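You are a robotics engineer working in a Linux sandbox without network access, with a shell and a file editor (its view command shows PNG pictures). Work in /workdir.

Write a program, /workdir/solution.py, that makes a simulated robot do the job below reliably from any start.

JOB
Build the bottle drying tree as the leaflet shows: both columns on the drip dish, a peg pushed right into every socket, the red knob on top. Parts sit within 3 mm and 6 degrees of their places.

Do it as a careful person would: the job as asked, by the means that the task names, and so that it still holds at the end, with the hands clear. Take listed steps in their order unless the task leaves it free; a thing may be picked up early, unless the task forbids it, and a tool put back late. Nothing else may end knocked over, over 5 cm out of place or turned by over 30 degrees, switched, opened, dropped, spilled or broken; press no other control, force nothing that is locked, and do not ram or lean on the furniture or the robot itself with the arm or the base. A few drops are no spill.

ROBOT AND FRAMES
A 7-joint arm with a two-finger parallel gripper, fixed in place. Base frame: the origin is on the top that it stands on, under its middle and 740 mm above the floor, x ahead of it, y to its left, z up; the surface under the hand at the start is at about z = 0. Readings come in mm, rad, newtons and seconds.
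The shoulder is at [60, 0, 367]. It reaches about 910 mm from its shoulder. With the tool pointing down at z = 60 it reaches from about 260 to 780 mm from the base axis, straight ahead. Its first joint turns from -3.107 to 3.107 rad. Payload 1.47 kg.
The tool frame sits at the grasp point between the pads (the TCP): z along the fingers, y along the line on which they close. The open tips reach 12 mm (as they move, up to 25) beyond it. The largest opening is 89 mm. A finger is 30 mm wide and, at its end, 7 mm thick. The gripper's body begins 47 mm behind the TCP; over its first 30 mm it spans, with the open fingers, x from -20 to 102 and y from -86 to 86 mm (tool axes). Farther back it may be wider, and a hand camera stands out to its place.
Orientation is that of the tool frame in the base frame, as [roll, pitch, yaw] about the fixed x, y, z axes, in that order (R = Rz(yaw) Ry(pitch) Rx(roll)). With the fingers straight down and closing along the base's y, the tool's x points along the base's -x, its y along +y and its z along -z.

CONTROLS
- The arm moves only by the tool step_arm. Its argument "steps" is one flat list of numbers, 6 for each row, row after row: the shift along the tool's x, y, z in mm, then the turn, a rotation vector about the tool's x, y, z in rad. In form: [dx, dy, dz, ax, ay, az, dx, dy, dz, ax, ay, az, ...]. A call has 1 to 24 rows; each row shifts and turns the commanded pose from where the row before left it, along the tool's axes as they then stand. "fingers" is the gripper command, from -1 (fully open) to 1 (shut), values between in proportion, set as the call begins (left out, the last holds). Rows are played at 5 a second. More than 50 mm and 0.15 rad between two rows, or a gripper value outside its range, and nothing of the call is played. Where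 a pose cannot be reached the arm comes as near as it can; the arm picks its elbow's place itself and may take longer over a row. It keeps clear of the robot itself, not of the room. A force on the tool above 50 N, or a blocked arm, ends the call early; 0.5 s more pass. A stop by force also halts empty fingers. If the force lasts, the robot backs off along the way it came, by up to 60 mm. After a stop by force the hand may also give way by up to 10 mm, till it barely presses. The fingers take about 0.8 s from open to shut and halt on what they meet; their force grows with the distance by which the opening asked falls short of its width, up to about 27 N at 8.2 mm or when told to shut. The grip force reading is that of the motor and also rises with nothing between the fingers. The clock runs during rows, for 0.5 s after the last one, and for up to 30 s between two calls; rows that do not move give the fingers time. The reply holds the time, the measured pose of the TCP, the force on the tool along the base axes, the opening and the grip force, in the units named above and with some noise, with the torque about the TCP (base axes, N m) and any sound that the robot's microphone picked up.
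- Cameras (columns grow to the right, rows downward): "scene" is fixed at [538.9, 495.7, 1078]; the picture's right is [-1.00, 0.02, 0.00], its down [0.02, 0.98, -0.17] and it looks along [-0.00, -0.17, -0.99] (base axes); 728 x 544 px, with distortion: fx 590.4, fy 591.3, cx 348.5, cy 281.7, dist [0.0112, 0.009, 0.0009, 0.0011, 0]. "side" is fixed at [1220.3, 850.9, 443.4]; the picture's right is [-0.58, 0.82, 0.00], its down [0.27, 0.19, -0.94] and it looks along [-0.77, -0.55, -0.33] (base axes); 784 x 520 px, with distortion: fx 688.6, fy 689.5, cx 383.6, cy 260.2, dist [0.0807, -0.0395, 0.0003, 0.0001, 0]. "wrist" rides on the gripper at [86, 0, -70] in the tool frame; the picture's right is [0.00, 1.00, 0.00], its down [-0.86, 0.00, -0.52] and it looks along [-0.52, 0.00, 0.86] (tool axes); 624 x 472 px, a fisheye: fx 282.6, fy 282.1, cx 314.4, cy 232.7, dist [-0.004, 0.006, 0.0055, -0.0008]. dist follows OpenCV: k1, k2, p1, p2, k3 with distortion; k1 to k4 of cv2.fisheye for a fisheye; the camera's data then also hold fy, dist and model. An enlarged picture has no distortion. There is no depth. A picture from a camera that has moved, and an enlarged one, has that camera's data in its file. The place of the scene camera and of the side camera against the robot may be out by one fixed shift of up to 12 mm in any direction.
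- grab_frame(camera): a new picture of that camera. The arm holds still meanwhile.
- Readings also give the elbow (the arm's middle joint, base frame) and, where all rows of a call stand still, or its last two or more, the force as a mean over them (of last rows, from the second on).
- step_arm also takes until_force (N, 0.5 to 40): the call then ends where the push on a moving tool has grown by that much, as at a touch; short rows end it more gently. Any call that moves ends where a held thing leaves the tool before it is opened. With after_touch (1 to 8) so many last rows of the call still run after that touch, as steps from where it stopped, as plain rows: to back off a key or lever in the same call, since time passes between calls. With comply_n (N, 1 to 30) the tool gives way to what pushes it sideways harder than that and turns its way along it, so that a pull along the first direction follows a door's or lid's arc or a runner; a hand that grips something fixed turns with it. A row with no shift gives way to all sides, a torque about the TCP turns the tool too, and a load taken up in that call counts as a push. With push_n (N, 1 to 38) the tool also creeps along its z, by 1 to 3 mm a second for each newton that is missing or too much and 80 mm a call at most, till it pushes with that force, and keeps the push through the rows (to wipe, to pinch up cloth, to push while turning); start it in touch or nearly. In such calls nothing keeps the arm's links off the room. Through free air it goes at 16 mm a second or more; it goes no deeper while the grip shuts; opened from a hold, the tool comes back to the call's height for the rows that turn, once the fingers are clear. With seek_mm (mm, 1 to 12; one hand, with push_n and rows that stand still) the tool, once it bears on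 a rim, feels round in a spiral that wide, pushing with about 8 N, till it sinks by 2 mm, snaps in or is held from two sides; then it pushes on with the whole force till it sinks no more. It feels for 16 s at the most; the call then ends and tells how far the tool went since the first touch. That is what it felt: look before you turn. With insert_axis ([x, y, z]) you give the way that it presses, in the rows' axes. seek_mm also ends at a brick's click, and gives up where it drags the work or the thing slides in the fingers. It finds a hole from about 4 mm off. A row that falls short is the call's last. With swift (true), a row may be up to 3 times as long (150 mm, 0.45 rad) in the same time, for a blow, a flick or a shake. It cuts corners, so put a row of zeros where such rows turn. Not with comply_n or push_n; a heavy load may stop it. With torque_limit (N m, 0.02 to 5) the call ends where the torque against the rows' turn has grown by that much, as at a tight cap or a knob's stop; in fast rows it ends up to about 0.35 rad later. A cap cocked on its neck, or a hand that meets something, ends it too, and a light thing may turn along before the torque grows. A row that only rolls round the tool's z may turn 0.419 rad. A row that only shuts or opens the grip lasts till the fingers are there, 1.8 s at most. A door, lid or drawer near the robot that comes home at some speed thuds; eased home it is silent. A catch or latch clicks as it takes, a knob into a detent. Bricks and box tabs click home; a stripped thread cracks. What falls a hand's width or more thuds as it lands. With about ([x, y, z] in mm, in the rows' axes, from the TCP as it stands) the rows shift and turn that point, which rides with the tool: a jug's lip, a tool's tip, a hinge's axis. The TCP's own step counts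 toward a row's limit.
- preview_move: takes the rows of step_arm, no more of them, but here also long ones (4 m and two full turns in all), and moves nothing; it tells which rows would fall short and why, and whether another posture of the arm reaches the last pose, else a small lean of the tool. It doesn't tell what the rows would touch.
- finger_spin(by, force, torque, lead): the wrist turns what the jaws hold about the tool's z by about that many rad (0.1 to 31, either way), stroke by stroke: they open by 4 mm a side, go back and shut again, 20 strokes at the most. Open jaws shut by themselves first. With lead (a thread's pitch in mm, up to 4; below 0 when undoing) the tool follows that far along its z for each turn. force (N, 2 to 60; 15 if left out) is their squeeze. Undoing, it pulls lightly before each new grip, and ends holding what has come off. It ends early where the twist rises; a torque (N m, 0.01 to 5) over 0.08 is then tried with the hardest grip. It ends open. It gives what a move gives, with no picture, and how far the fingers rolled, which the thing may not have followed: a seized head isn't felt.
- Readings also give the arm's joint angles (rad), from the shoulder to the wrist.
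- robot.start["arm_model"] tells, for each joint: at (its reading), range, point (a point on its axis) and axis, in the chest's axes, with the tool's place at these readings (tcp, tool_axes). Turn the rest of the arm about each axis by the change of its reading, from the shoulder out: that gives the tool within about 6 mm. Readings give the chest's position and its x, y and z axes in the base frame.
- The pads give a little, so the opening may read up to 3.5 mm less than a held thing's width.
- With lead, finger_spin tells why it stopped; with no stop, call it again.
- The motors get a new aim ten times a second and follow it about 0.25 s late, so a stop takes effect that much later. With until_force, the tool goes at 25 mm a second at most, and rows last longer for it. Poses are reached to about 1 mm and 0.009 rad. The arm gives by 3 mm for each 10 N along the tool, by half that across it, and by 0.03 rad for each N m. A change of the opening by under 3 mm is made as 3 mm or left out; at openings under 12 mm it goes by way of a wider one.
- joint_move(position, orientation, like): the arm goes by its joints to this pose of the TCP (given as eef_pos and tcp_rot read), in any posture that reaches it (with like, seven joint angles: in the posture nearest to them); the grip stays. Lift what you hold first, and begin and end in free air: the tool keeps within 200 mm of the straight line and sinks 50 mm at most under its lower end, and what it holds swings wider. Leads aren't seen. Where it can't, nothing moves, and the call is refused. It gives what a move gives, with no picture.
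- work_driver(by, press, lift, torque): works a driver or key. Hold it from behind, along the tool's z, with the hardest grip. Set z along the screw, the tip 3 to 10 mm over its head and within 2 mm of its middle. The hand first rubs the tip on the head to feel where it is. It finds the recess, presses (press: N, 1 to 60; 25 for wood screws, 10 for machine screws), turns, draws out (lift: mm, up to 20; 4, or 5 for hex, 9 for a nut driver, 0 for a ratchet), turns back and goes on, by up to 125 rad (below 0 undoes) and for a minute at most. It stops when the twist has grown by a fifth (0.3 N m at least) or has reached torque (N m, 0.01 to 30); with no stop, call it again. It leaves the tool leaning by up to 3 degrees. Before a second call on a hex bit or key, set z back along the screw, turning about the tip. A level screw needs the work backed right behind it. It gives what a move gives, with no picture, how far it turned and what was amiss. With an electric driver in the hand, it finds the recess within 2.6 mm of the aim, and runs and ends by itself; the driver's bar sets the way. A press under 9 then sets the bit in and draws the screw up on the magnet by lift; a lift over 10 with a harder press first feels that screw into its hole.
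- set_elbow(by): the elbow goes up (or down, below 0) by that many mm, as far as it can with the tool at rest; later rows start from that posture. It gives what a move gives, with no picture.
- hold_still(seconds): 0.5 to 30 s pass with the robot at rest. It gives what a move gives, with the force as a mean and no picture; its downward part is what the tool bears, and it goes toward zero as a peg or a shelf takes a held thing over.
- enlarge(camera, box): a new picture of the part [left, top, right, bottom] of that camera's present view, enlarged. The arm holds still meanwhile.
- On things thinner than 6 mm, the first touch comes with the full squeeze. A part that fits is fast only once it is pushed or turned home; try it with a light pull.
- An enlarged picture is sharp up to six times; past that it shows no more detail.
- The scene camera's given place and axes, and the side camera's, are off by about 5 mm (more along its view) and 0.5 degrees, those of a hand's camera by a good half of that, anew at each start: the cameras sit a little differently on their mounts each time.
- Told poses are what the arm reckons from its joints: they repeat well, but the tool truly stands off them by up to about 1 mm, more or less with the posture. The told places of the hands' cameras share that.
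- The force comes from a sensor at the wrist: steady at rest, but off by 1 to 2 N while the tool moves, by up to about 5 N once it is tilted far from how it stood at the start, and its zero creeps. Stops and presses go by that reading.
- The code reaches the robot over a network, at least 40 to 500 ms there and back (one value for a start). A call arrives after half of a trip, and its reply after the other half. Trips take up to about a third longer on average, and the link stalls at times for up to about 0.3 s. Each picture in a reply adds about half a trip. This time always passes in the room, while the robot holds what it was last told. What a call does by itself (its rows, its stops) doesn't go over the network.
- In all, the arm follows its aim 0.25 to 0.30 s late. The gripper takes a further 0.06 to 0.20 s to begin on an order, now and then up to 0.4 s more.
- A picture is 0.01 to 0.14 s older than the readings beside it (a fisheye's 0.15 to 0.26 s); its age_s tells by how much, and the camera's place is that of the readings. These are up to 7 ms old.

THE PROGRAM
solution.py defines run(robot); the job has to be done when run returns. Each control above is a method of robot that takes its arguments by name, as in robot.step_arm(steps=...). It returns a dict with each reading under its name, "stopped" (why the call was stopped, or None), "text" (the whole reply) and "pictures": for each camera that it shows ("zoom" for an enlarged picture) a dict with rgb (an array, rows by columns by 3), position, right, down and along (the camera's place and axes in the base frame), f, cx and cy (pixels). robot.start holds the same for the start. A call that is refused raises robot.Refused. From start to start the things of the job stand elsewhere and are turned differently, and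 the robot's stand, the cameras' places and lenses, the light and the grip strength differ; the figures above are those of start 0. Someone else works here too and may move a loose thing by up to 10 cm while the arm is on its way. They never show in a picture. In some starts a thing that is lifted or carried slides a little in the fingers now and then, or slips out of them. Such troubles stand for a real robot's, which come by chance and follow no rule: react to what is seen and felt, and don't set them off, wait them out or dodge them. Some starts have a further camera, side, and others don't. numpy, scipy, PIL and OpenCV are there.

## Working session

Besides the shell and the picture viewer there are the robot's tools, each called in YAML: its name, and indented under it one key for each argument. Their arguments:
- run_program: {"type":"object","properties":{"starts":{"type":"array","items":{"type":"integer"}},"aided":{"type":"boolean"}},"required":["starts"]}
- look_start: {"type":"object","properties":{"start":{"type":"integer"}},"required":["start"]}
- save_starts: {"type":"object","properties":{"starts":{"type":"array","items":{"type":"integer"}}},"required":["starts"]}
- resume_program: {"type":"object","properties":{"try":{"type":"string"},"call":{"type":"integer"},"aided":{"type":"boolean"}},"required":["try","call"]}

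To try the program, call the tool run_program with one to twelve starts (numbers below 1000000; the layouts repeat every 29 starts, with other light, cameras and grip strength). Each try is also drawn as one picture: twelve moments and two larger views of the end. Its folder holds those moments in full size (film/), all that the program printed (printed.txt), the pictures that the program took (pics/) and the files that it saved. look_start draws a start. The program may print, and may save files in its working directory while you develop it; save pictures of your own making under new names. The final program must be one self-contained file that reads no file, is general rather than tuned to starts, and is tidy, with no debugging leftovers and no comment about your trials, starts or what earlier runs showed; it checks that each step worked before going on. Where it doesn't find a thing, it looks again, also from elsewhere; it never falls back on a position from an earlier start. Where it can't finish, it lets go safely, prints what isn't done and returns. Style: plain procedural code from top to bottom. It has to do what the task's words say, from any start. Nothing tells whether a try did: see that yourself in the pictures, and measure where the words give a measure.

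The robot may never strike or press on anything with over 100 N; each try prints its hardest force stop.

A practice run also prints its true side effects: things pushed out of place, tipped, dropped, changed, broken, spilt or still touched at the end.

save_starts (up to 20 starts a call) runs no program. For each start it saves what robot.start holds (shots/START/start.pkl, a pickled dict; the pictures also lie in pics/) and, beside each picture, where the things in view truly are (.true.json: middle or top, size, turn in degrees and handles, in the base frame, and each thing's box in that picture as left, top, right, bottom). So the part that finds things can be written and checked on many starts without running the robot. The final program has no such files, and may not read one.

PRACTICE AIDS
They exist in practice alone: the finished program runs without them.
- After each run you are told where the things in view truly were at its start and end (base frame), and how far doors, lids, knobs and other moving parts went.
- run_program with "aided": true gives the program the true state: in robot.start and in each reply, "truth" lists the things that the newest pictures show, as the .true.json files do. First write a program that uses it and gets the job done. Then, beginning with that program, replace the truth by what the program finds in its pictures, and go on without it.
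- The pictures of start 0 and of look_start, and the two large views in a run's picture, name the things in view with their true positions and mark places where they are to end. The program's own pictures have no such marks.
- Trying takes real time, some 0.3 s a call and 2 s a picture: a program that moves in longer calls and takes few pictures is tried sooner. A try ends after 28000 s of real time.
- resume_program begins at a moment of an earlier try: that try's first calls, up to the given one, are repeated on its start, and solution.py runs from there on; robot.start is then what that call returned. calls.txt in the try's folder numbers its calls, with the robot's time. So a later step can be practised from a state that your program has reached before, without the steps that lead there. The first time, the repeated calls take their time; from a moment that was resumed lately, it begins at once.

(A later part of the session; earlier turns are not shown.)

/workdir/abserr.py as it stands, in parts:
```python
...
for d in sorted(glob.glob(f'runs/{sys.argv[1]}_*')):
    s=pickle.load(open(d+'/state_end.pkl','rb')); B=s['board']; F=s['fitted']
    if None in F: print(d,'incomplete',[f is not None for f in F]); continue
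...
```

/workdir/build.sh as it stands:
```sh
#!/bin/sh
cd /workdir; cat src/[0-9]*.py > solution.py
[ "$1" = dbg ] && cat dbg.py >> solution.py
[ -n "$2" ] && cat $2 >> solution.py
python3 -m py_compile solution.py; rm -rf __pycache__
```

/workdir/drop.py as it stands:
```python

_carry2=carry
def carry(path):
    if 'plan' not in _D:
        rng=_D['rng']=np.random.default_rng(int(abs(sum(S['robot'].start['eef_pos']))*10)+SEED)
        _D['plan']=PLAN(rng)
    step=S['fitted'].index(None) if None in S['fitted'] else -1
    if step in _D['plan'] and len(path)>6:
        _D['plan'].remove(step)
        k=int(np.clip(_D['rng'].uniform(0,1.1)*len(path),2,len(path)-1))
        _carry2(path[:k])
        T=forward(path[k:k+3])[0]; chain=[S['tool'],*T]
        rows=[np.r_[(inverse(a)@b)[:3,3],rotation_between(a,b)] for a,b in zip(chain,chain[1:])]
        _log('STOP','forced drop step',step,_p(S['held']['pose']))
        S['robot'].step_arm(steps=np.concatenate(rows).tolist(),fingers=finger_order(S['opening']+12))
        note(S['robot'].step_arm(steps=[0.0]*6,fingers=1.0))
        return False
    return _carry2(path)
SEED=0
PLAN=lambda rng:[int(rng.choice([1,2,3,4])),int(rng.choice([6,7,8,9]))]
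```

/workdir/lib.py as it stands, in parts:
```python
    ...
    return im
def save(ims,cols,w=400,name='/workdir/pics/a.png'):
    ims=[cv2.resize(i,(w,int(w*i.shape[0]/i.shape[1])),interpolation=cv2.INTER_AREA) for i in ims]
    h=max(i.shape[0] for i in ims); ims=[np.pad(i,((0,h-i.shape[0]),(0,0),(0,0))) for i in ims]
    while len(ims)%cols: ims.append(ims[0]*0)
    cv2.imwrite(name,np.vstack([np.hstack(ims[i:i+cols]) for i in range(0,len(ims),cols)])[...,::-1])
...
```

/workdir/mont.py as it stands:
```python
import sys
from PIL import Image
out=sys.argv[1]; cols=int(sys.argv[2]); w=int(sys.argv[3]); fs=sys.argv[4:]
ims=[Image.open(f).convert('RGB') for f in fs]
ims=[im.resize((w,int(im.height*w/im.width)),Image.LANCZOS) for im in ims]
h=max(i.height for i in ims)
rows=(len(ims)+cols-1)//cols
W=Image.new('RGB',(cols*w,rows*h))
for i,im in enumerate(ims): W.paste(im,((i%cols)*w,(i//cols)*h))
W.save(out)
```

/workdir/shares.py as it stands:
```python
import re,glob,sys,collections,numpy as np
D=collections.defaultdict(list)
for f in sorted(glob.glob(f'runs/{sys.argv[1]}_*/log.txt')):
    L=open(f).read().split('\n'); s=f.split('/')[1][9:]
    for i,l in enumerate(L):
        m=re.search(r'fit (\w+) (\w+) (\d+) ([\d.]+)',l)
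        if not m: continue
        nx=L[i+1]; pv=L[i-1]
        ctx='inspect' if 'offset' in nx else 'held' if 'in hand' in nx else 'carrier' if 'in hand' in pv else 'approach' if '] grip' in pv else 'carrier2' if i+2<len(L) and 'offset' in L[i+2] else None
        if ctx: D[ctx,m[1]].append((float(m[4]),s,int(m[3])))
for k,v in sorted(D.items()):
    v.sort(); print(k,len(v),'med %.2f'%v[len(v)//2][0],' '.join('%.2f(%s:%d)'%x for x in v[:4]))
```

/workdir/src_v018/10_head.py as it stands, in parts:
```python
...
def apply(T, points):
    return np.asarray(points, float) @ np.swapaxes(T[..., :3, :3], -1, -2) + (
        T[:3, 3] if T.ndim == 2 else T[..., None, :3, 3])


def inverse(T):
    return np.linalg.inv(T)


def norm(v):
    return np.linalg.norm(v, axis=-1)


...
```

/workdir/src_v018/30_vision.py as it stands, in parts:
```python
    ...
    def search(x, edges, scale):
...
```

run_program:
  starts: [1,3,4,5,6,8,11,13]

```text
start 1: the program ran to its end; ended at 473 s after 283 calls; force stops 0; side effects: none; picture: runs/019_start1/film.png
truly, at the start (base frame, mm): drip dish middle [511.0, 213.0, 45.0], turned -179.0 degrees; green column middle [772.0, 358.0, 58.0], turned -121.0 degrees; white peg middle [674.0, 297.0, 62.0], turned -179.0 degrees; white peg middle [675.0, 251.0, 62.0], turned -179.0 degrees; white peg middle [676.0, 205.0, 62.0], turned -179.0 degrees; white peg middle [677.0, 159.0, 62.0], turned -179.0 degrees; green column middle [243.0, 342.0, 58.0], turned -3.0 degrees; white peg middle [344.0, 289.0, 62.0], turned -179.0 degrees; white peg middle [345.0, 243.0, 62.0], turned -179.0 degrees; white peg middle [346.0, 197.0, 62.0], turned -179.0 degrees; white peg middle [347.0, 151.0, 62.0], turned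 -179.0 degrees; red top knob middle [244.0, 133.0, 43.0], turned -140.0 degrees; tree board middle [512.0, 158.0, 17.0], turned -179.0 degrees
truly, at the end (base frame, mm): drip dish middle [513.0, 215.0, 45.0], turned -176.0 degrees; green column middle [513.0, 215.0, 200.0], turned -41.0 degrees; white peg middle [647.0, 287.0, 18.0], turned 170.0 degrees; white peg middle [557.0, 177.0, 211.0], turned 150.0 degrees; white peg middle [475.0, 172.0, 210.0], turned 112.0 degrees; white peg middle [470.0, 253.0, 211.0], turned -129.0 degrees; green column middle [513.0, 215.0, 110.0], turned 4.0 degrees; white peg middle [517.0, 158.0, 120.0], turned 79.0 degrees; white peg middle [456.0, 211.0, 120.0], turned 102.0 degrees; white peg middle [510.0, 273.0, 120.0], turned -72.0 degrees; white peg middle [571.0, 219.0, 120.0], turned 85.0 degrees; red top knob middle [244.0, 133.0, 43.0], turned -140.0 degrees
[64] STOP forced drop step 2 [406.  233.7 115.5] t11.5 h75 y9.5
Trouble: the peg slipped out of the fingers.
Trouble: the hand met something on its way to the peg.
Trouble: there is no clear way for the arm.
Trouble: there is no clear way for the arm.
[96] STOP refused joint_move it found no way there; nothing moved
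[173] STOP step_arm stopped in row 3: the held thing left the tool; the commanded pose is now the measured one
Trouble: the column does not come free.
Trouble: the column is not to be seen in the hand.
[177] STOP joint_move the held thing left the tool; the commanded pose is now the measured one
Trouble: the column slipped out of the fingers.
[265] STOP forced drop step 9 [586.6 272.7 167.8] t29.0 h42 y45.5
Trouble: the peg slipped out of the fingers.
Trouble: no grip on the peg will do.
Trouble: no grip on the peg will do.
Trouble: no grip on the peg will do.
Trouble: no grip on the peg will do.
Not done: peg, knob.
[283] end; cpu 59

start 3: the program ran to its end; ended at 418 s after 258 calls; force stops 0; side effects: none; picture: runs/019_start3/film.png
truly, at the start (base frame, mm): drip dish middle [460.0, 319.0, 45.0], turned 179.0 degrees; green column middle [734.0, 476.0, 58.0], turned 51.0 degrees; white peg middle [626.0, 398.0, 62.0], turned 179.0 degrees; white peg middle [626.0, 352.0, 62.0], turned 179.0 degrees; white peg middle [625.0, 306.0, 62.0], turned 179.0 degrees; white peg middle [625.0, 260.0, 62.0], turned 179.0 degrees; green column middle [191.0, 382.0, 70.0], turned 179.0 degrees; white peg middle [296.0, 401.0, 62.0], turned 179.0 degrees; white peg middle [296.0, 355.0, 62.0], turned 179.0 degrees; white peg middle [295.0, 309.0, 62.0], turned 179.0 degrees; white peg middle [295.0, 263.0, 62.0], turned 179.0 degrees; red top knob middle [219.0, 204.0, 43.0], turned 59.0 degrees
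truly, at the end (base frame, mm): drip dish middle [460.0, 319.0, 45.0], turned 179.0 degrees; green column middle [460.0, 320.0, 200.0], turned 135.0 degrees; white peg middle [501.0, 279.0, 210.0], turned 149.0 degrees; white peg middle [420.0, 279.0, 211.0], turned -85.0 degrees; white peg middle [420.0, 361.0, 210.0], turned -127.0 degrees; white peg middle [593.0, 310.0, 44.0], turned -73.0 degrees; green column middle [460.0, 319.0, 110.0], turned 180.0 degrees; white peg middle [460.0, 262.0, 121.0], turned 21.0 degrees; white peg middle [403.0, 320.0, 121.0], turned -126.0 degrees; white peg middle [461.0, 377.0, 120.0], turned 131.0 degrees; white peg middle [518.0, 319.0, 120.0], turned 63.0 degrees; red top knob middle [219.0, 204.0, 43.0], turned 59.0 degrees
truly, parts that move: cheese mill presser slides from 0 (shut) to 38 (open) mm: -0 at the start, -0 to -0 on the way, -0 at the end
[104] STOP forced drop step 4 [409.3 302.9 233.3] t26.0 h-73 y-76.3
Trouble: the peg slipped out of the fingers.
[175] STOP forced drop step 6 [560.7 310.2 197.5] t9.4 h103 y10.7
Trouble: the peg slipped out of the fingers.
Trouble: no grip on the peg will do.
Trouble: no grip on the peg will do.
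Trouble: no grip on the peg will do.
Trouble: no grip on the peg will do.
Trouble: no grip on the peg will do.
Trouble: no grip on the peg will do.
Not done: peg, knob.
[258] end; cpu 69

start 4: the program ran to its end; ended at 665 s after 304 calls; force stops 0; side effects: none; picture: runs/019_start4/film.png
truly, at the start (base frame, mm): drip dish middle [499.0, 311.0, 45.0], turned 178.0 degrees; green column middle [763.0, 409.0, 70.0], turned 66.0 degrees; white peg middle [666.0, 385.0, 62.0], turned 178.0 degrees; white peg middle [665.0, 339.0, 62.0], turned 178.0 degrees; white peg middle [663.0, 293.0, 62.0], turned 178.0 degrees; white peg middle [661.0, 247.0, 62.0], turned 178.0 degrees; green column middle [239.0, 388.0, 70.0], turned 125.0 degrees; white peg middle [337.0, 397.0, 62.0], turned 178.0 degrees; white peg middle [335.0, 351.0, 62.0], turned 178.0 degrees; white peg middle [333.0, 305.0, 62.0], turned 178.0 degrees; white peg middle [332.0, 259.0, 62.0], turned 178.0 degrees; red top knob middle [237.0, 214.0, 43.0], turned -62.0 degrees; tree board middle [497.0, 256.0, 17.0], turned 178.0 degrees
truly, at the end (base frame, mm): drip dish middle [499.0, 311.0, 45.0], turned 178.0 degrees; green column middle [499.0, 311.0, 200.0], turned 44.0 degrees; white peg middle [458.0, 272.0, 211.0], turned 70.0 degrees; white peg middle [623.0, 380.0, 18.0], turned -6.0 degrees; white peg middle [459.0, 353.0, 211.0], turned -138.0 degrees; white peg middle [540.0, 351.0, 210.0], turned -178.0 degrees; green column middle [499.0, 311.0, 110.0], turned 88.0 degrees; white peg middle [497.0, 254.0, 121.0], turned 83.0 degrees; white peg middle [441.0, 313.0, 121.0], turned -125.0 degrees; white peg middle [501.0, 369.0, 121.0],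 turned 112.0 degrees; white peg middle [556.0, 309.0, 120.0], turned 79.0 degrees; red top knob middle [237.0, 214.0, 43.0], turned -62.0 degrees
[46] STOP forced drop step 1 [335.5 262.1  82.5] t0.6 h-100 y-2.1
Trouble: the peg slipped out of the fingers.
Trouble: the peg is not where it was.
[260] STOP forced drop step 8 [632.8 330.1 189. ] t17.1 h-165 y41.7
Trouble: the peg slipped out of the fingers.
Trouble: no grip on the peg will do.
Trouble: no grip on the peg will do.
Trouble: no grip on the peg will do.
Trouble: no grip on the peg will do.
Trouble: no grip on the peg will do.
Trouble: no grip on the peg will do.
Not done: peg, knob.
[304] end; cpu 223

start 5: the program ran to its end; ended at 428 s after 257 calls; force stops 0; side effects: none; picture: runs/019_start5/film.png
truly, at the start (base frame, mm): drip dish middle [462.0, 236.0, 45.0], turned 2.0 degrees; green column middle [201.0, 129.0, 70.0], turned -26.0 degrees; white peg middle [300.0, 149.0, 62.0], turned 2.0 degrees; white peg middle [299.0, 195.0, 62.0], turned 2.0 degrees; white peg middle [297.0, 241.0, 62.0], turned 2.0 degrees; white peg middle [295.0, 287.0, 62.0], turned 2.0 degrees; green column middle [750.0, 141.0, 70.0], turned -76.0 degrees; white peg middle [630.0, 162.0, 62.0], turned 2.0 degrees; white peg middle [628.0, 208.0, 62.0], turned 2.0 degrees; white peg middle [627.0, 254.0, 62.0], turned 2.0 degrees; white peg middle [625.0, 300.0, 62.0], turned 2.0 degrees; red top knob middle [696.0, 280.0, 43.0], turned 2.0 degrees; tree board middle [460.0, 291.0, 17.0], turned 2.0 degrees; leaflet middle [548.0, 609.0, 133.0], turned 0.0 degrees
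truly, at the end (base frame, mm): drip dish middle [462.0, 236.0, 45.0], turned 2.0 degrees; green column middle [462.0, 236.0, 110.0], turned 3.0 degrees; white peg middle [460.0, 293.0, 120.0], turned 11.0 degrees; white peg middle [405.0, 233.0, 120.0], turned -96.0 degrees; white peg middle [465.0, 178.0, 121.0], turned -93.0 degrees; white peg middle [520.0, 238.0, 120.0], turned -61.0 degrees; green column middle [463.0, 236.0, 200.0], turned -42.0 degrees; white peg middle [501.0, 279.0, 210.0], turned -15.0 degrees; white peg middle [420.0, 275.0, 210.0], turned 56.0 degrees; white peg middle [604.0, 182.0, 18.0], turned -4.0 degrees; white peg middle [424.0, 193.0, 211.0], turned 89.0 degrees; red top knob middle [696.0, 280.0, 43.0], turned 2.0 degrees
[66] STOP forced drop step 2 [402.3 233.6 125.9] t38.5 h-177 y104.2
Trouble: the peg slipped out of the fingers.
[215] STOP forced drop step 8 [611.6 248.  150.1] t8.8 h-141 y-165.9
Trouble: the peg slipped out of the fingers.
Trouble: no grip on the peg will do.
Trouble: no grip on the peg will do.
Trouble: no grip on the peg will do.
Trouble: no grip on the peg will do.
Trouble: no grip on the peg will do.
Trouble: no grip on the peg will do.
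Not done: peg, knob.
[257] end; cpu 55

start 6: the program ran to its end; ended at 389 s after 221 calls; force stops 0; side effects: none; picture: runs/019_start6/film.png
truly, at the start (base frame, mm): drip dish middle [462.0, 307.0, 45.0], turned 179.0 degrees; green column middle [781.0, 437.0, 58.0], turned -48.0 degrees; white peg middle [629.0, 382.0, 62.0], turned 179.0 degrees; white peg middle [628.0, 336.0, 62.0], turned 179.0 degrees; white peg middle [627.0, 290.0, 62.0], turned 179.0 degrees; white peg middle [626.0, 244.0, 62.0], turned 179.0 degrees; green column middle [216.0, 381.0, 70.0], turned 84.0 degrees; white peg middle [299.0, 391.0, 62.0], turned 179.0 degrees; white peg middle [298.0, 345.0, 62.0], turned 179.0 degrees; white peg middle [297.0, 299.0, 62.0], turned 179.0 degrees; white peg middle [296.0, 253.0, 62.0], turned 179.0 degrees; red top knob middle [196.0, 217.0, 43.0], turned 101.0 degrees
truly, at the end (base frame, mm): drip dish middle [462.0, 307.0, 45.0], turned 179.0 degrees; green column middle [463.0, 306.0, 200.0], turned -136.0 degrees; white peg middle [423.0, 347.0, 211.0], turned -136.0 degrees; white peg middle [504.0, 346.0, 210.0], turned -73.0 degrees; white peg middle [502.0, 265.0, 211.0], turned -175.0 degrees; white peg middle [520.0, 305.0, 120.0], turned 163.0 degrees; green column middle [463.0, 306.0, 110.0], turned 89.0 degrees; white peg middle [461.0, 249.0, 120.0], turned 74.0 degrees; white peg middle [405.0, 308.0, 121.0], turned -127.0 degrees; white peg middle [343.0, 339.0, 18.0], turned 2.0 degrees; white peg middle [464.0, 364.0, 120.0], turned 152.0 degrees; red top knob middle [196.0, 217.0, 43.0], turned 101.0 degrees
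truly, parts that move: cheese mill presser slides from 0 (shut) to 38 (open) mm: -0 at the start, -0 to -0 on the way, -0 at the end
[60] STOP forced drop step 2 [370.1 288.8  94.1] t27.4 h167 y44.6
Trouble: the peg slipped out of the fingers.
Trouble: no grip on the peg will do.
Trouble: no grip on the peg will do.
Trouble: no grip on the peg will do.
Trouble: no grip on the peg will do.
Trouble: no grip on the peg will do.
Trouble: no grip on the peg will do.
Trouble: no grip on the peg will do.
Not done: peg, knob.
[221] end; cpu 38

start 8: the program ran to its end; ended at 376 s after 242 calls; force stops 0; side effects: none; picture: runs/019_start8/film.png
truly, at the start (base frame, mm): drip dish middle [497.0, 220.0, 45.0], turned 178.0 degrees; green column middle [743.0, 267.0, 70.0], turned -107.0 degrees; white peg middle [665.0, 295.0, 62.0], turned 178.0 degrees; white peg middle [663.0, 249.0, 62.0], turned 178.0 degrees; white peg middle [662.0, 203.0, 62.0], turned 178.0 degrees; white peg middle [660.0, 157.0, 62.0], turned 178.0 degrees; green column middle [229.0, 289.0, 70.0], turned 178.0 degrees; white peg middle [335.0, 306.0, 62.0], turned 178.0 degrees; white peg middle [333.0, 260.0, 62.0], turned 178.0 degrees; white peg middle [332.0, 214.0, 62.0], turned 178.0 degrees; white peg middle [330.0, 168.0, 62.0], turned 178.0 degrees; red top knob middle [247.0, 128.0, 43.0], turned 12.0 degrees
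truly, at the end (base frame, mm): drip dish middle [497.0, 220.0, 45.0], turned 178.0 degrees; green column middle [498.0, 220.0, 200.0], turned -136.0 degrees; white peg middle [456.0, 181.0, 210.0], turned 107.0 degrees; white peg middle [458.0, 262.0, 211.0], turned -134.0 degrees; white peg middle [539.0, 260.0, 211.0], turned 139.0 degrees; white peg middle [583.0, 343.0, 27.0], turned 170.0 degrees; green column middle [497.0, 220.0, 110.0], turned 178.0 degrees; white peg middle [496.0, 163.0, 121.0], turned 92.0 degrees; white peg middle [440.0, 222.0, 120.0], turned 97.0 degrees; white peg middle [499.0, 278.0, 120.0], turned -173.0 degrees; white peg middle [555.0, 219.0, 120.0], turned 40.0 degrees; red top knob middle [247.0, 128.0, 43.0], turned 12.0 degrees; leaflet middle [459.0, -137.0, 133.0], turned 177.0 degrees
[45] STOP forced drop step 1 [330.3 169.1  73.9] t0.4 h-23 y-2.1
Trouble: the peg slipped out of the fingers.
[163] STOP forced drop step 6 [553.7 258.9 206. ] t34.3 h40 y-18.5
Trouble: the peg slipped out of the fingers.
Trouble: no grip on the peg will do.
Trouble: no grip on the peg will do.
Trouble: no grip on the peg will do.
Trouble: no grip on the peg will do.
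Trouble: no grip on the peg will do.
Trouble: no grip on the peg will do.
Not done: peg, knob.
[242] end; cpu 47

start 11: the program ran to its end; ended at 561 s after 276 calls; force stops 0; side effects: none; picture: runs/019_start11/film.png
truly, at the start (base frame, mm): drip dish middle [470.0, 311.0, 45.0], turned -178.0 degrees; green column middle [781.0, 416.0, 70.0], turned 86.0 degrees; white peg middle [632.0, 397.0, 62.0], turned -178.0 degrees; white peg middle [634.0, 351.0, 62.0], turned -178.0 degrees; white peg middle [635.0, 305.0, 62.0], turned -178.0 degrees; white peg middle [637.0, 259.0, 62.0], turned -178.0 degrees; green column middle [192.0, 399.0, 70.0], turned -169.0 degrees; white peg middle [302.0, 385.0, 62.0], turned -178.0 degrees; white peg middle [304.0, 339.0, 62.0], turned -178.0 degrees; white peg middle [306.0, 293.0, 62.0], turned -178.0 degrees; white peg middle [307.0, 247.0, 62.0], turned -178.0 degrees; red top knob middle [240.0, 209.0, 43.0], turned 94.0 degrees; tree board middle [472.0, 256.0, 17.0], turned -178.0 degrees
truly, at the end (base frame, mm): drip dish middle [470.0, 311.0, 45.0], turned -178.0 degrees; green column middle [470.0, 311.0, 200.0], turned 135.0 degrees; white peg middle [430.0, 270.0, 211.0], turned 138.0 degrees; white peg middle [430.0, 351.0, 211.0], turned -132.0 degrees; white peg middle [511.0, 352.0, 210.0], turned 144.0 degrees; white peg middle [471.0, 253.0, 121.0], turned 94.0 degrees; green column middle [470.0, 311.0, 110.0], turned -179.0 degrees; white peg middle [413.0, 310.0, 120.0], turned -98.0 degrees; white peg middle [415.0, 349.0, 29.0], turned 122.0 degrees; white peg middle [469.0, 368.0, 120.0], turned 132.0 degrees; white peg middle [528.0, 312.0, 120.0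], turned 82.0 degrees; red top knob middle [240.0, 209.0, 43.0], turned 94.0 degrees
truly, parts that move: cheese mill presser slides from 0 (shut) to 38 (open) mm: -0 at the start, -0 to -0 on the way, -0 at the end
[27] STOP step_arm stopped in row 6: the held thing left the tool; the commanded pose is now the measured one
Trouble: the column slipped out of the fingers.
[97] STOP forced drop step 3 [399.9 304.3 113.1] t33.7 h178 y32.9
Trouble: the peg slipped out of the fingers.
Trouble: no grip on the peg will do.
Trouble: no grip on the peg will do.
Trouble: no grip on the peg will do.
[232] STOP forced drop step 8 [602.8 369.7 197.1] t16.5 h-158 y39.7
Trouble: the peg slipped out of the fingers.
Trouble: no grip on the peg will do.
Trouble: no grip on the peg will do.
Trouble: no grip on the peg will do.
Trouble: no grip on the peg will do.
Not done: peg, knob.
[276] end; cpu 69

start 13: the program ran to its end; ended at 451 s after 244 calls; force stops 0; side effects: none; picture: runs/019_start13/film.png
truly, at the start (base frame, mm): drip dish middle [471.0, 232.0, 45.0], turned -4.0 degrees; green column middle [203.0, 176.0, 70.0], turned -14.0 degrees; white peg middle [301.0, 163.0, 62.0], turned -4.0 degrees; white peg middle [304.0, 209.0, 62.0], turned -4.0 degrees; white peg middle [307.0, 255.0, 62.0], turned -4.0 degrees; white peg middle [311.0, 301.0, 62.0], turned -4.0 degrees; green column middle [748.0, 132.0, 70.0], turned -28.0 degrees; white peg middle [631.0, 141.0, 62.0], turned -4.0 degrees; white peg middle [634.0, 187.0, 62.0], turned -4.0 degrees; white peg middle [637.0, 233.0, 62.0], turned -4.0 degrees; white peg middle [640.0, 278.0, 62.0], turned -4.0 degrees; red top knob middle [706.0, 277.0, 43.0], turned -109.0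 degrees; tree board middle [475.0, 287.0, 17.0], turned -4.0 degrees; leaflet middle [514.0, 603.0, 133.0], turned 3.0 degrees
truly, at the end (base frame, mm): drip dish middle [471.0, 232.0, 45.0], turned -4.0 degrees; green column middle [471.0, 232.0, 110.0], turned -3.0 degrees; white peg middle [474.0, 289.0, 120.0], turned 6.0 degrees; white peg middle [349.0, 482.0, 6.0], turned 93.0 degrees; white peg middle [414.0, 235.0, 120.0], turned 60.0 degrees; white peg middle [468.0, 175.0, 121.0], turned -96.0 degrees; green column middle [471.0, 232.0, 200.0], turned -47.0 degrees; white peg middle [528.0, 229.0, 121.0], turned -3.0 degrees; white peg middle [514.0, 271.0, 210.0], turned -20.0 degrees; white peg middle [432.0, 274.0, 211.0], turned 44.0 degrees; white peg middle [510.0, 448.0, 18.0], turned -56.0 degrees; red top knob middle [706.0, 277.0, 43.0], turned -109.0 degrees
[67] STOP forced drop step 2 [390.9 218.  105.2] t30.7 h169 y-131.3
Trouble: the peg slipped out of the fingers.
Trouble: no grip on the peg will do.
Trouble: no grip on the peg will do.
Trouble: no grip on the peg will do.
[225] STOP forced drop step 8 [584.3 248.6 232.3] t18.5 h-147 y-152.0
Trouble: the peg slipped out of the fingers.
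Trouble: no grip on the peg will do.
Trouble: no grip on the peg will do.
Trouble: no grip on the peg will do.
Trouble: no grip on the peg will do.
Not done: peg, peg, knob.
[244] end; cpu 102
```

```bash
cd /workdir
cat > t7.py <<'E'
exec(open('lib.py').read())
for d in sorted(glob.glob('runs/019_*')):
    L=open(d+'/log.txt').read().split('\n')
    s=pickle.load(open(d+'/state_end.pkl','rb'))
    for t in s['things']:
        if t['kind']=='peg' and t['state']=='loose':
            T=inverse(s['board'])@t['pose']; print(d,'ends in board',apply(T,Z*0),apply(T,Z*100),'world mid',apply(t['pose'],Z*50))
    print('   ',[l[l.index(']')+2:][:110] for l in L if 'grip peg loose' in l][:4])
E
python3 t7.py; python3 - <<'E'
import cv2,glob,numpy as np
ims=[]
for d in sorted(glob.glob('/workdir/runs/019_*')):
    im=cv2.imread(d+'/film.png'); h,w=im.shape[:2]
    c=im[600:,52:588]; cv2.putText(c,d[-7:],(5,20),0,.7,(255,255,255),2); ims.append(cv2.resize(c,(400,300)))
cv2.imwrite('/workdir/pics/a.png',np.vstack([np.hstack(ims[:4]),np.hstack(ims[4:])]))
E
grep -v "  fit\|push\|offset\|in hand" runs/019_start1/log.txt | sed -n 5,60p | cut -c1-170
```

```text
runs/019_start1 ends in board [125.26  19.72  18.09] [142.81 118.09  14.03] world mid [645.26 286.79  16.52]
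    ['grip peg loose [459.6 223.3  24.1] t82.6 h33 y29.1 cost2.3 w12 h87 lean61 -> goal 0.1s', 'grip peg loose [454.7 221.2  28.6] t90.2 h33 y-76.8 cost5.5 w12 h87 lean61 -> goal 0.4s']
runs/019_start11 ends in board [-96.84  16.01  29.82] [-10.08  65.74  30.12] world mid [415.59 349.78  29.47]
    ['grip peg loose [522.7 327.2  44.5] t91.1 h20 y-158.0 cost3.5 w12 h80 lean89 -> goal 0.1s']
runs/019_start13 ends in board [169.49  99.94  36.59] [170.7   -0.04  34.91] world mid [298.1  193.61  35.76]
runs/019_start13 ends in board [  14.1  -185.26   17.42] [ -64.39 -247.24   17.6 ] world mid [510.27 446.52  17.55]
    []
runs/019_start3 ends in board [ 84.76 -22.31  47.9 ] [180.64   2.8   34.6 ] world mid [592.81 308.98  41.2 ]
    ['grip peg loose [440.6 281.   29.8] t79.0 h-37 y-36.0 cost2.4 w12 h87 lean61 -> goal 0.1s']
runs/019_start4 ends in board [117.61  23.86  19.02] [124.68 123.55  15.49] world mid [622.2  380.5   17.49]
    ['grip peg loose [341.3 283.3  12.3] t46.4 h-114 y-107.9 cost0.7 w12 h82 lean37 -> goal 0.2s']
runs/019_start5 ends in board [-133.97  109.58   19.02] [-145.68   10.27   19.54] world mid [603.98 180.66  19.61]
    ['grip peg loose [300.3 274.7  40.8] t84.6 h-20 y-16.7 cost3.3 w12 h87 lean61 -> goal 0.1s']
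runs/019_start6 ends in board [-117.13  -19.27   19.35] [-123.79   80.51   19.09] world mid [343.47 339.27  19.31]
    []
runs/019_start8 ends in board [60.65 80.6  40.62] [ 99.4  165.49   4.68] world mid [581.32 339.11  23.  ]
    []
[32|49] grip peg racked [346.7 150.5  12. ] t0.0 h-168 y1.5 cost0.8 w12 h82 lean27 -> goal 0.2s
[53|83] ==== step 2 peg
[53|83] grip peg racked [345.5 196.5  12. ] t0.0 h-168 y1.5 cost0.2 w12 h82 lean0 -> goal 0.2s
[64|100] STOP forced drop step 2 [406.  233.7 115.5] t11.5 h75 y9.5
[66|102] TROUBLE the peg slipped out of the fingers
[73|115] ==== check
[75|123] ==== step 2 peg
[75|123] grip peg loose [459.6 223.3  24.1] t82.6 h33 y29.1 cost2.3 w12 h87 lean61 -> goal 0.1s
[75|123] grip none peg [542.8 277.2  37.1] t97.4 h-147 y29.1
[81|133] TROUBLE the hand met something on its way to the peg
[81|133] ==== check
[84|136] ==== step 2 peg
[84|136] grip peg loose [454.7 221.2  28.6] t90.2 h33 y-76.8 cost5.5 w12 h87 lean61 -> goal 0.4s
[84|136] grip none peg [538.4 275.9  28.3] t89.8 h-147 y-76.8
[94|152]   no route [0.52, 1.0, 0.02, 1.21, -0.04, 1.43, -0.03] [0.41, 0.65, 0.0, 1.48, 0.48, 1.37, -1.72]
[94|152] TROUBLE there is no clear way for the arm
[94|152] ==== step 2 peg
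[94|152]   no route [0.52, 1.0, 0.02, 1.21, -0.04, 1.43, -0.03] [0.41, 0.65, 0.0, 1.48, 0.48, 1.37, -1.72]
[94|152] TROUBLE there is no clear way for the arm
[94|152] ==== step 2 peg
[95|158]   carry strayed [0.6, 0.63, 0.32, 1.73, 0.36, 0.1, 0.05]
[96|158] STOP refused joint_move it found no way there; nothing moved
[105|174] ==== step 2 peg
[105|174] grip peg racked [348.5 195.8  14. ] t0.6 h168 y-28.9 cost0.3 w12 h82 lean0 -> goal 0.2s
[126|205] ==== step 3 peg
[126|205] grip peg racked [344.2 242.5  12. ] t0.0 h-168 y1.5 cost0.5 w12 h82 lean0 -> goal 0.4s
[144|235] ==== step 4 peg
[144|235] grip peg racked [343.  288.4  12. ] t0.0 h-168 y1.5 cost0.3 w12 h82 lean0 -> goal 0.4s
[164|268] ==== step 5 column
[164|268] grip column loose [772.1 357.2  -1.9] t0.9 h24 y58.7 cost1.0 w36 h75 lean29 -> goal 0.4s
[173|282] STOP step_arm stopped in row 3: the held thing left the tool; the commanded pose is now the measured one
[173|282] TROUBLE the column does not come free
[173|282] ==== step 5 column
[175|286] TROUBLE the column is not to be seen in the hand
[175|286] ==== step 5 column
[176|291]   carry strayed [0.8, 0.23, -0.08, 2.02, -0.3, 0.82, 1.34]
[177|293] STOP joint_move the held thing left the tool; the commanded pose is now the measured one
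[177|293] TROUBLE the column slipped out of the fingers
[180|297] ==== check
[183|302] ==== step 5 column
[183|302] grip column loose [526.1 403.6  53. ] t113.2 h104 y-145.5 cost5.0 w19 h47 lean67 -> goal 0.1s
[202|334] ==== step 6 peg
[202|334] grip peg racked [676.6 159.2  12.1] t0.0 h-168 y1.5 cost0.3 w12 h82 lean0 -> goal 0.3s
[220|365] ==== step 7 peg
[220|365] grip peg racked [675.3 205.2  12.1] t0.0 h-168 y1.5 cost0.5 w12 h82 lean0 -> goal 0.3s
[238|394] ==== step 8 peg
[238|394] grip peg racked [674.1 251.2  12.1] t0.0 h-168 y1.5 cost0.3 w12 h82 lean0 -> goal 0.2s
[256|422] ==== step 9 peg
[256|422] grip peg racked [672.9 297.1  12.1] t0.0 h-168 y1.5 cost0.5 w12 h82 lean27 -> goal 0.2s
[265|440] STOP forced drop step 9 [586.6 272.7 167.8] t29.0 h42 y45.5
[267|442] TROUBLE the peg slipped out of the fingers
[274|456] ==== check
[276|464] ==== step 9 peg
[276|464] grip none peg [637.8 237.4  18.6] t92.3 h81 y-97.3
[276|464] grip none peg [652.7 336.2  14.5] t87.7 h-99 y-97.3
[276|464] TROUBLE no grip on the peg will do
```

View /workdir/pics/a.png

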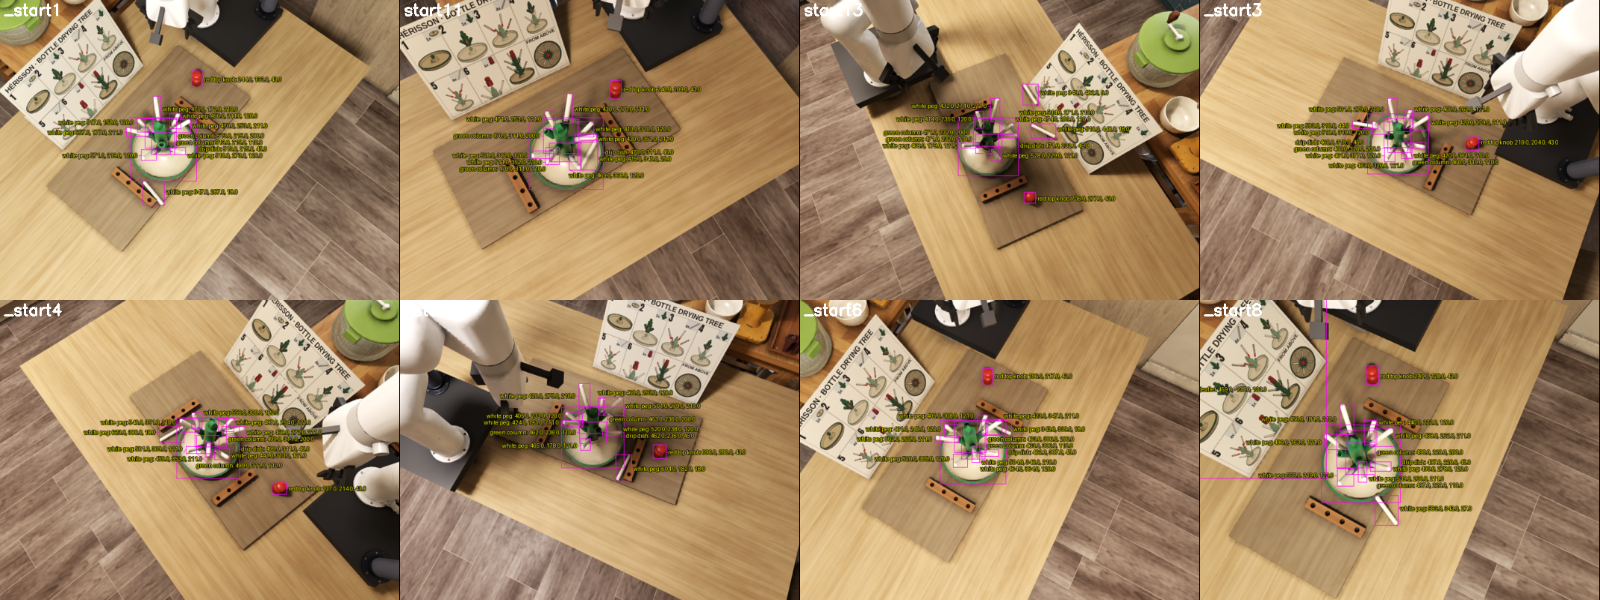

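```bash
cd /workdir && sed -n '/^\[75|/,/^\[105|/p' runs/019_start1/log.txt | grep -v "offset\|fit column\|fit dish" | cut -c1-170 | head -40;  sed -n '/^\[164|/,/^\[180|/p' runs/019_start1/log.txt | cut -c1-170 | head -12; python3 mont.py pics/b.png 4 380 $(ls runs/019_start1/ov_0{7,8,9}*.jpg | head -8) runs/019_start1/ov_16[4-9].jpg runs/019_start1/ov_17*.jpg
```

```text
[75|123]   fit peg wrist 75 0.81 [535.4 212.9  84.3] t40.0 h2 y-88.6 moved [ 0.  -0.   0.5] 1.5deg
[75|123] ==== step 2 peg
[75|123] grip peg loose [459.6 223.3  24.1] t82.6 h33 y29.1 cost2.3 w12 h87 lean61 -> goal 0.1s
[75|123] grip none peg [542.8 277.2  37.1] t97.4 h-147 y29.1
[78|127]   fit peg wrist 78 0.91 [454.7 221.2  28.6] t90.2 h33 y-75.1 moved [-4.8 -2.1  4.5] 7.6deg
[81|133] TROUBLE the hand met something on its way to the peg
[81|133] ==== check
[84|136]   fit peg wrist 84 0.80 [536.8 213.1  84.6] t39.8 h2 y-88.6 moved [-0.  -0.1  0.5] 1.5deg
[84|136] ==== step 2 peg
[84|136] grip peg loose [454.7 221.2  28.6] t90.2 h33 y-76.8 cost5.5 w12 h87 lean61 -> goal 0.4s
[84|136] grip none peg [538.4 275.9  28.3] t89.8 h-147 y-76.8
[87|141]   fit peg wrist 87 0.89 [456.8 221.8  30.2] t90.0 h33 y-61.3 moved [2.1 0.6 1.5] 0.2deg
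[94|152]   no route [0.52, 1.0, 0.02, 1.21, -0.04, 1.43, -0.03] [0.41, 0.65, 0.0, 1.48, 0.48, 1.37, -1.72]
[94|152] TROUBLE there is no clear way for the arm
[94|152] ==== step 2 peg
[94|152]   no route [0.52, 1.0, 0.02, 1.21, -0.04, 1.43, -0.03] [0.41, 0.65, 0.0, 1.48, 0.48, 1.37, -1.72]
[94|152] TROUBLE there is no clear way for the arm
[94|152] ==== step 2 peg
[95|158]   carry strayed [0.6, 0.63, 0.32, 1.73, 0.36, 0.1, 0.05]
[96|158] STOP refused joint_move it found no way there; nothing moved
[99|164]   fit peg wrist 99 0.82 [347.3 195.9  66.5] t0.4 h45 y-28.3 moved [ 0.9 -0.6 -0.1] 0.2deg
[99|164]   fit peg wrist 99 0.82 [347.3 195.9  66.5] t0.4 h45 y-28.3 moved [ 0.9 -0.6 -0. ] 0.2deg
[99|164]   fit peg wrist 99 0.82 [347.3 195.9  66.4] t0.4 h43 y-28.2 moved [ 1.  -0.5  9.9] 0.3deg
[99|164]   fit peg wrist 99 0.82 [347.3 195.9  66.4] t0.4 h43 y-28.2 moved [ 1.  -0.5  9.9] 0.3deg
[99|164]   fit peg wrist 99 0.38 [342.9 197.   44. ] t2.0 h-3 y-28.2 moved [-3.4  0.7 -2.6] 1.9deg
[99|164]   fit peg wrist 99 0.38 [342.7 196.6  44.2] t2.1 h13 y-27.8 moved [-3.6  0.3 -2.3] 2.0deg
[99|164]   fit peg wrist 99 0.38 [343.3 196.9  41.8] t2.0 h-4 y-28.1 moved [-3.   0.6  5.3] 1.9deg
[99|164]   fit peg wrist 99 0.40 [343.3 196.9  41.9] t2.0 h-4 y-28.1 moved [-2.9  0.6  5.3] 1.9deg
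[99|164]   fit peg wrist 99 0.36 [347.1 195.8  29.9] t0.3 h69 y-28.3 moved [ 0.9 -0.5  5.4] 0.2deg
[99|164]   fit peg wrist 99 0.38 [347.1 195.8  30.4] t0.3 h62 y-28.3 moved [ 0.9 -0.5  5.9] 0.2deg
[99|164]   in hand: slid [ 0.5 -0.2  1. ] [ 0.1 -0.  -0.2]
[103|171]   push 7.0 left 0.4 lat [ 2.1 -0.9] F [ 0.7 -0.1  0.7]
[105|174] ==== step 2 peg
[164|268]   fit column wrist 164 0.78 [510.8 211.9  52.5] t0.0 h-22 y1.7 moved [-0.3  0.3 -0.3] 0.4deg
[164|268]   fit peg wrist 164 0.92 [511.4 186.5  82.6] t39.6 h-88 y-89.2 moved [-0.1  0.1 -0. ] 1.4deg
[164|268]   offset peg [-0.1 -0.1 -0.1] 1.4deg
[164|268] ==== step 5 column
[164|268] grip column loose [772.1 357.2  -1.9] t0.9 h24 y58.7 cost1.0 w36 h75 lean29 -> goal 0.4s
[168|273]   fit column wrist 168 0.95 [773.2 358.1   2.9] t0.1 h164 y59.0 moved [1.1 0.9 4.9] 1.0deg
[173|282] STOP step_arm stopped in row 3: the held thing left the tool; the commanded pose is now the measured one
[173|282] TROUBLE the column does not come free
[173|282] ==== step 5 column
[175|286]   fit column wrist 175 0.15 [519.6 215.1 207.8] t5.9 h-166 y49.6 moved [6.8 1.2 2.8] 5.4deg
[175|286]   fit column wrist 175 0.16 [520.6 215.  207.1] t6.2 h-168 y50.7 moved [7.8 1.1 2.1] 6.2deg
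[175|286]   fit column wrist 175 0.12 [516.1 212.6 194.8] t1.1 h124 y50.2 moved [ 3.4 -1.4 -0.2] 3.6deg
```

View /workdir/pics/b.png

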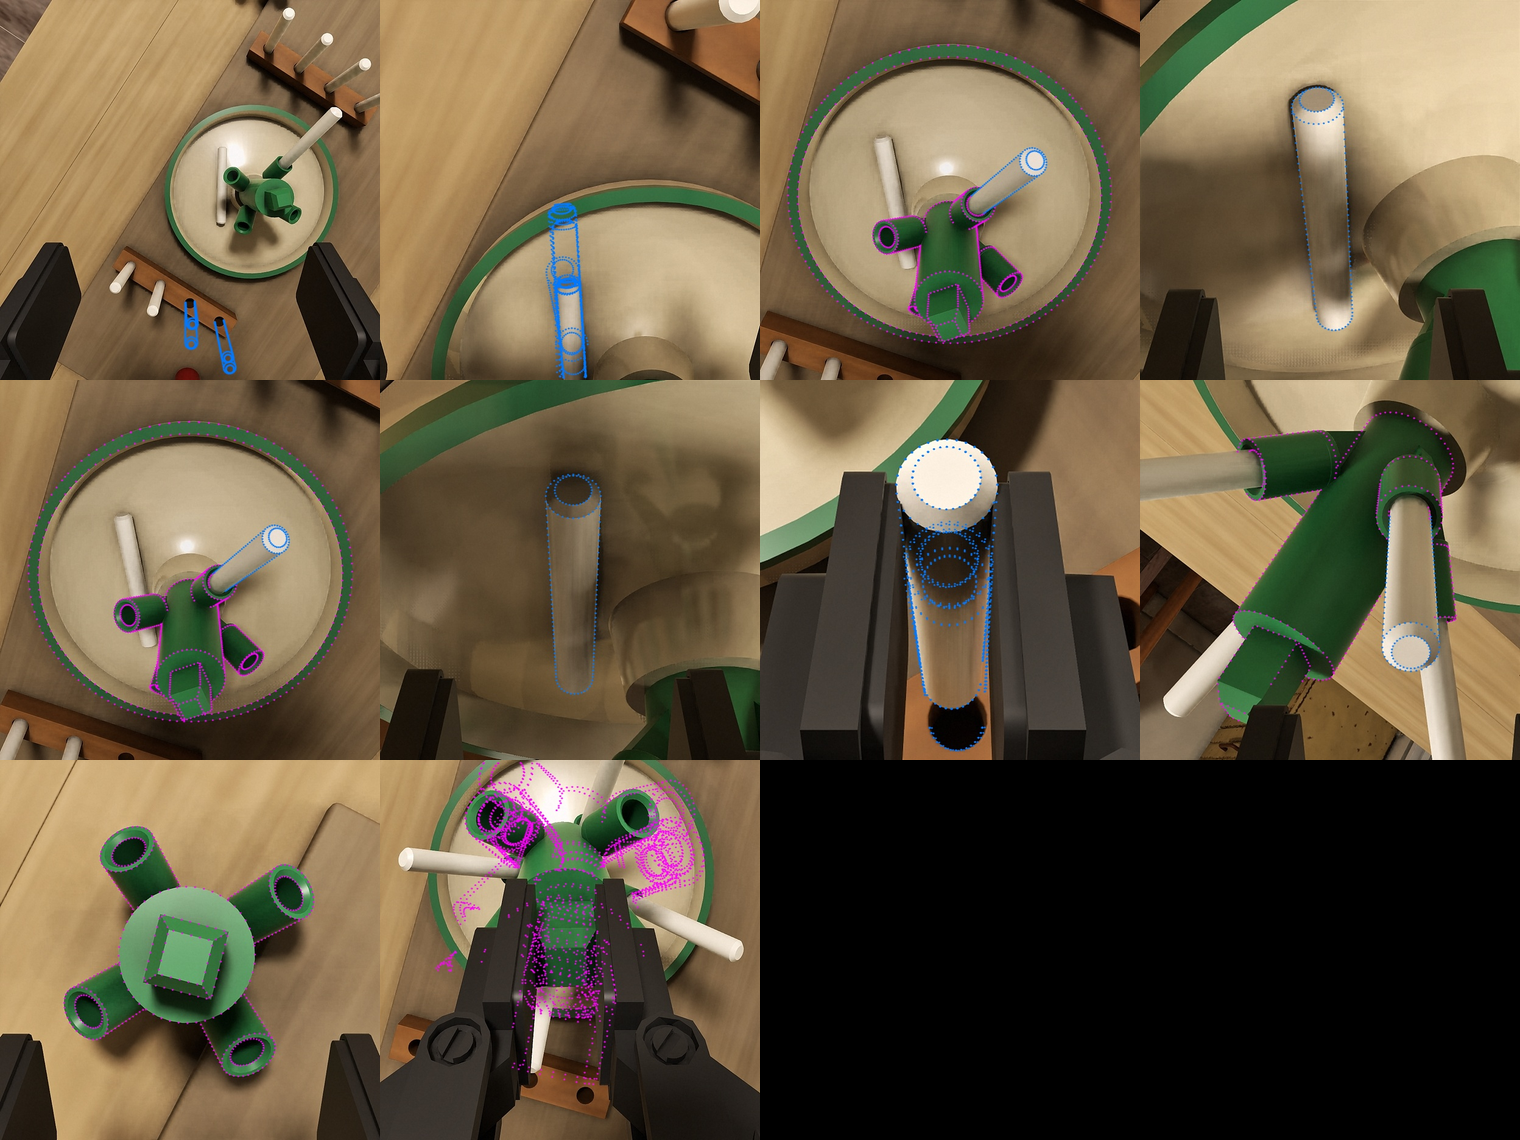

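```bash
cd /workdir && cat > slips.py <<'E'
import re,glob,sys,numpy as np
for f in sorted(glob.glob('runs/*/log.txt')):
    if f[5:8]<sys.argv[1]: continue
    L=open(f).read().split('\n'); kind=None; out=[]; forced=False
    for i,l in enumerate(L):
        m=re.search(r'==== step (\d+) (\w+)',l)
        if m: kind=m[2]+m[1]
        m=re.search(r'slid \[(.*?)\] \[(.*?)\]',l)
        if m:
            v=np.array(m[1].split(),float); a=np.array(m[2].split(),float)
            if np.linalg.norm(v)>2.5: out.append(f'{kind} slid {v} {np.linalg.norm(a):.0f}d')
        if 'forced' in l: forced=True
        if 'left the tool' in l: out.append(f'{kind} LEFT')
        if 'not where it was' in l or 'did not get the' in l: out.append(f'{kind} MOVED')
    if out: print(f[5:-8],'; '.join(out))
E
python3 slips.py 015; sed -n '/^\[20[0-9]|/,/^\[225|/p' runs/018_start22/log.txt | cut -c1-150 | grep -v "fit peg wrist 215" | head -20
```

```text
015_start10 knob10 LEFT
015_start15 column0 slid [-0.5 -0.2  2.5] 2d
015_start2 column5 MOVED
015_start3 column5 MOVED
015_start6 column5 MOVED
015_start7 column5 MOVED
015_start9 column5 MOVED
017_start11 column0 slid [ 0.1 -0.1  6.6] 0d
017_start13 knob10 slid [-0.5 -0.1  2.8] 1d
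017_start18 column0 slid [ 0.2 -0.3  4.9] 0d; column5 MOVED
017_start24 peg1 slid [-2.5 -0.3  0.8] 1d; peg3 slid [-2.4  0.2  1.3] 0d; knob10 MOVED
017_start28 column0 slid [-4.4 -0.3 -0.3] 1d
018_start18 column5 slid [ 4.2  0.5 -1.9] 1d
018_start20 column5 slid [ 5.3  0.2 -2.6] 0d
018_start22 column0 LEFT
018_start27 column0 MOVED
018_start28 peg9 slid [ 1.9 -0.1 -2.7] 0d
019_start1 column5 LEFT; column5 LEFT
019_start11 column0 LEFT
019_start4 peg1 MOVED
019_start5 column5 slid [ 1.7  0.7 -1.8] 1d
[200|324]   fit peg wrist 200 0.87 [595.8 346.   11.7] t0.1 h-105 y0.0 moved [ 0.1 -0.6 -0.4] 0.1deg
[209|340]   fit peg wrist 209 0.71 [473.2 271.  217.1] t38.4 h-45 y-45.4 moved [-0.3  0.1  0.8] 0.3deg
[209|340]   in hand: slid [-0.2 -0.3 -0.4] [ 0.1 -0.2  0. ]
[209|340]   fit column wrist 209 0.86 [431.1 312.1 142.6] t0.0 h-5 y135.1 moved [ 0.1 -0.6  0.1] 0.2deg
[212|345]   push 7.0 left 21.3 lat [-0.7  0.1] F [-0.2 -0.5  0.2]
[213|346]   push 10.0 left 23.9 lat [0.7 1.5] F [-0.4 -0.1  3.9]
[215|348]   in hand: slid [0.3 0.1 0.9] [-0.1  1.7  0. ]
[215|348]   fit column wrist 215 0.88 [430.8 312.1 142.4] t0.0 h44 y136.4 moved [-0.3  0.  -0.1] 1.2deg
[220|356]   push 7.0 left -0.2 lat [-0.3  1.1] F [ 0.1 -0.4  0.9]
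[223|359]   fit column wrist 223 0.86 [430.5 312.4 142.3] t0.2 h-36 y136.5 moved [-0.3  0.4 -0.2] 0.2deg
[223|359]   fit peg wrist 223 0.93 [449.1 295.  172.6] t40.1 h-44 y-43.8 moved [0.  0.1 0.3] 1.7deg
[223|359]   offset peg [-0.3  0.1  0.2] 1.7deg
[223|359] ==== step 9 peg
[223|359] grip peg racked [595.7 392.6  12.2] t0.0 h-88 y0.1 cost0.5 w12 h82 lean27 -> goal 0.3s
[225|363]   fit peg wrist 225 0.85 [596.  392.1  13.1] t0.3 h-57 y0.1 moved [ 0.4 -0.5  1. ] 0.3deg
```

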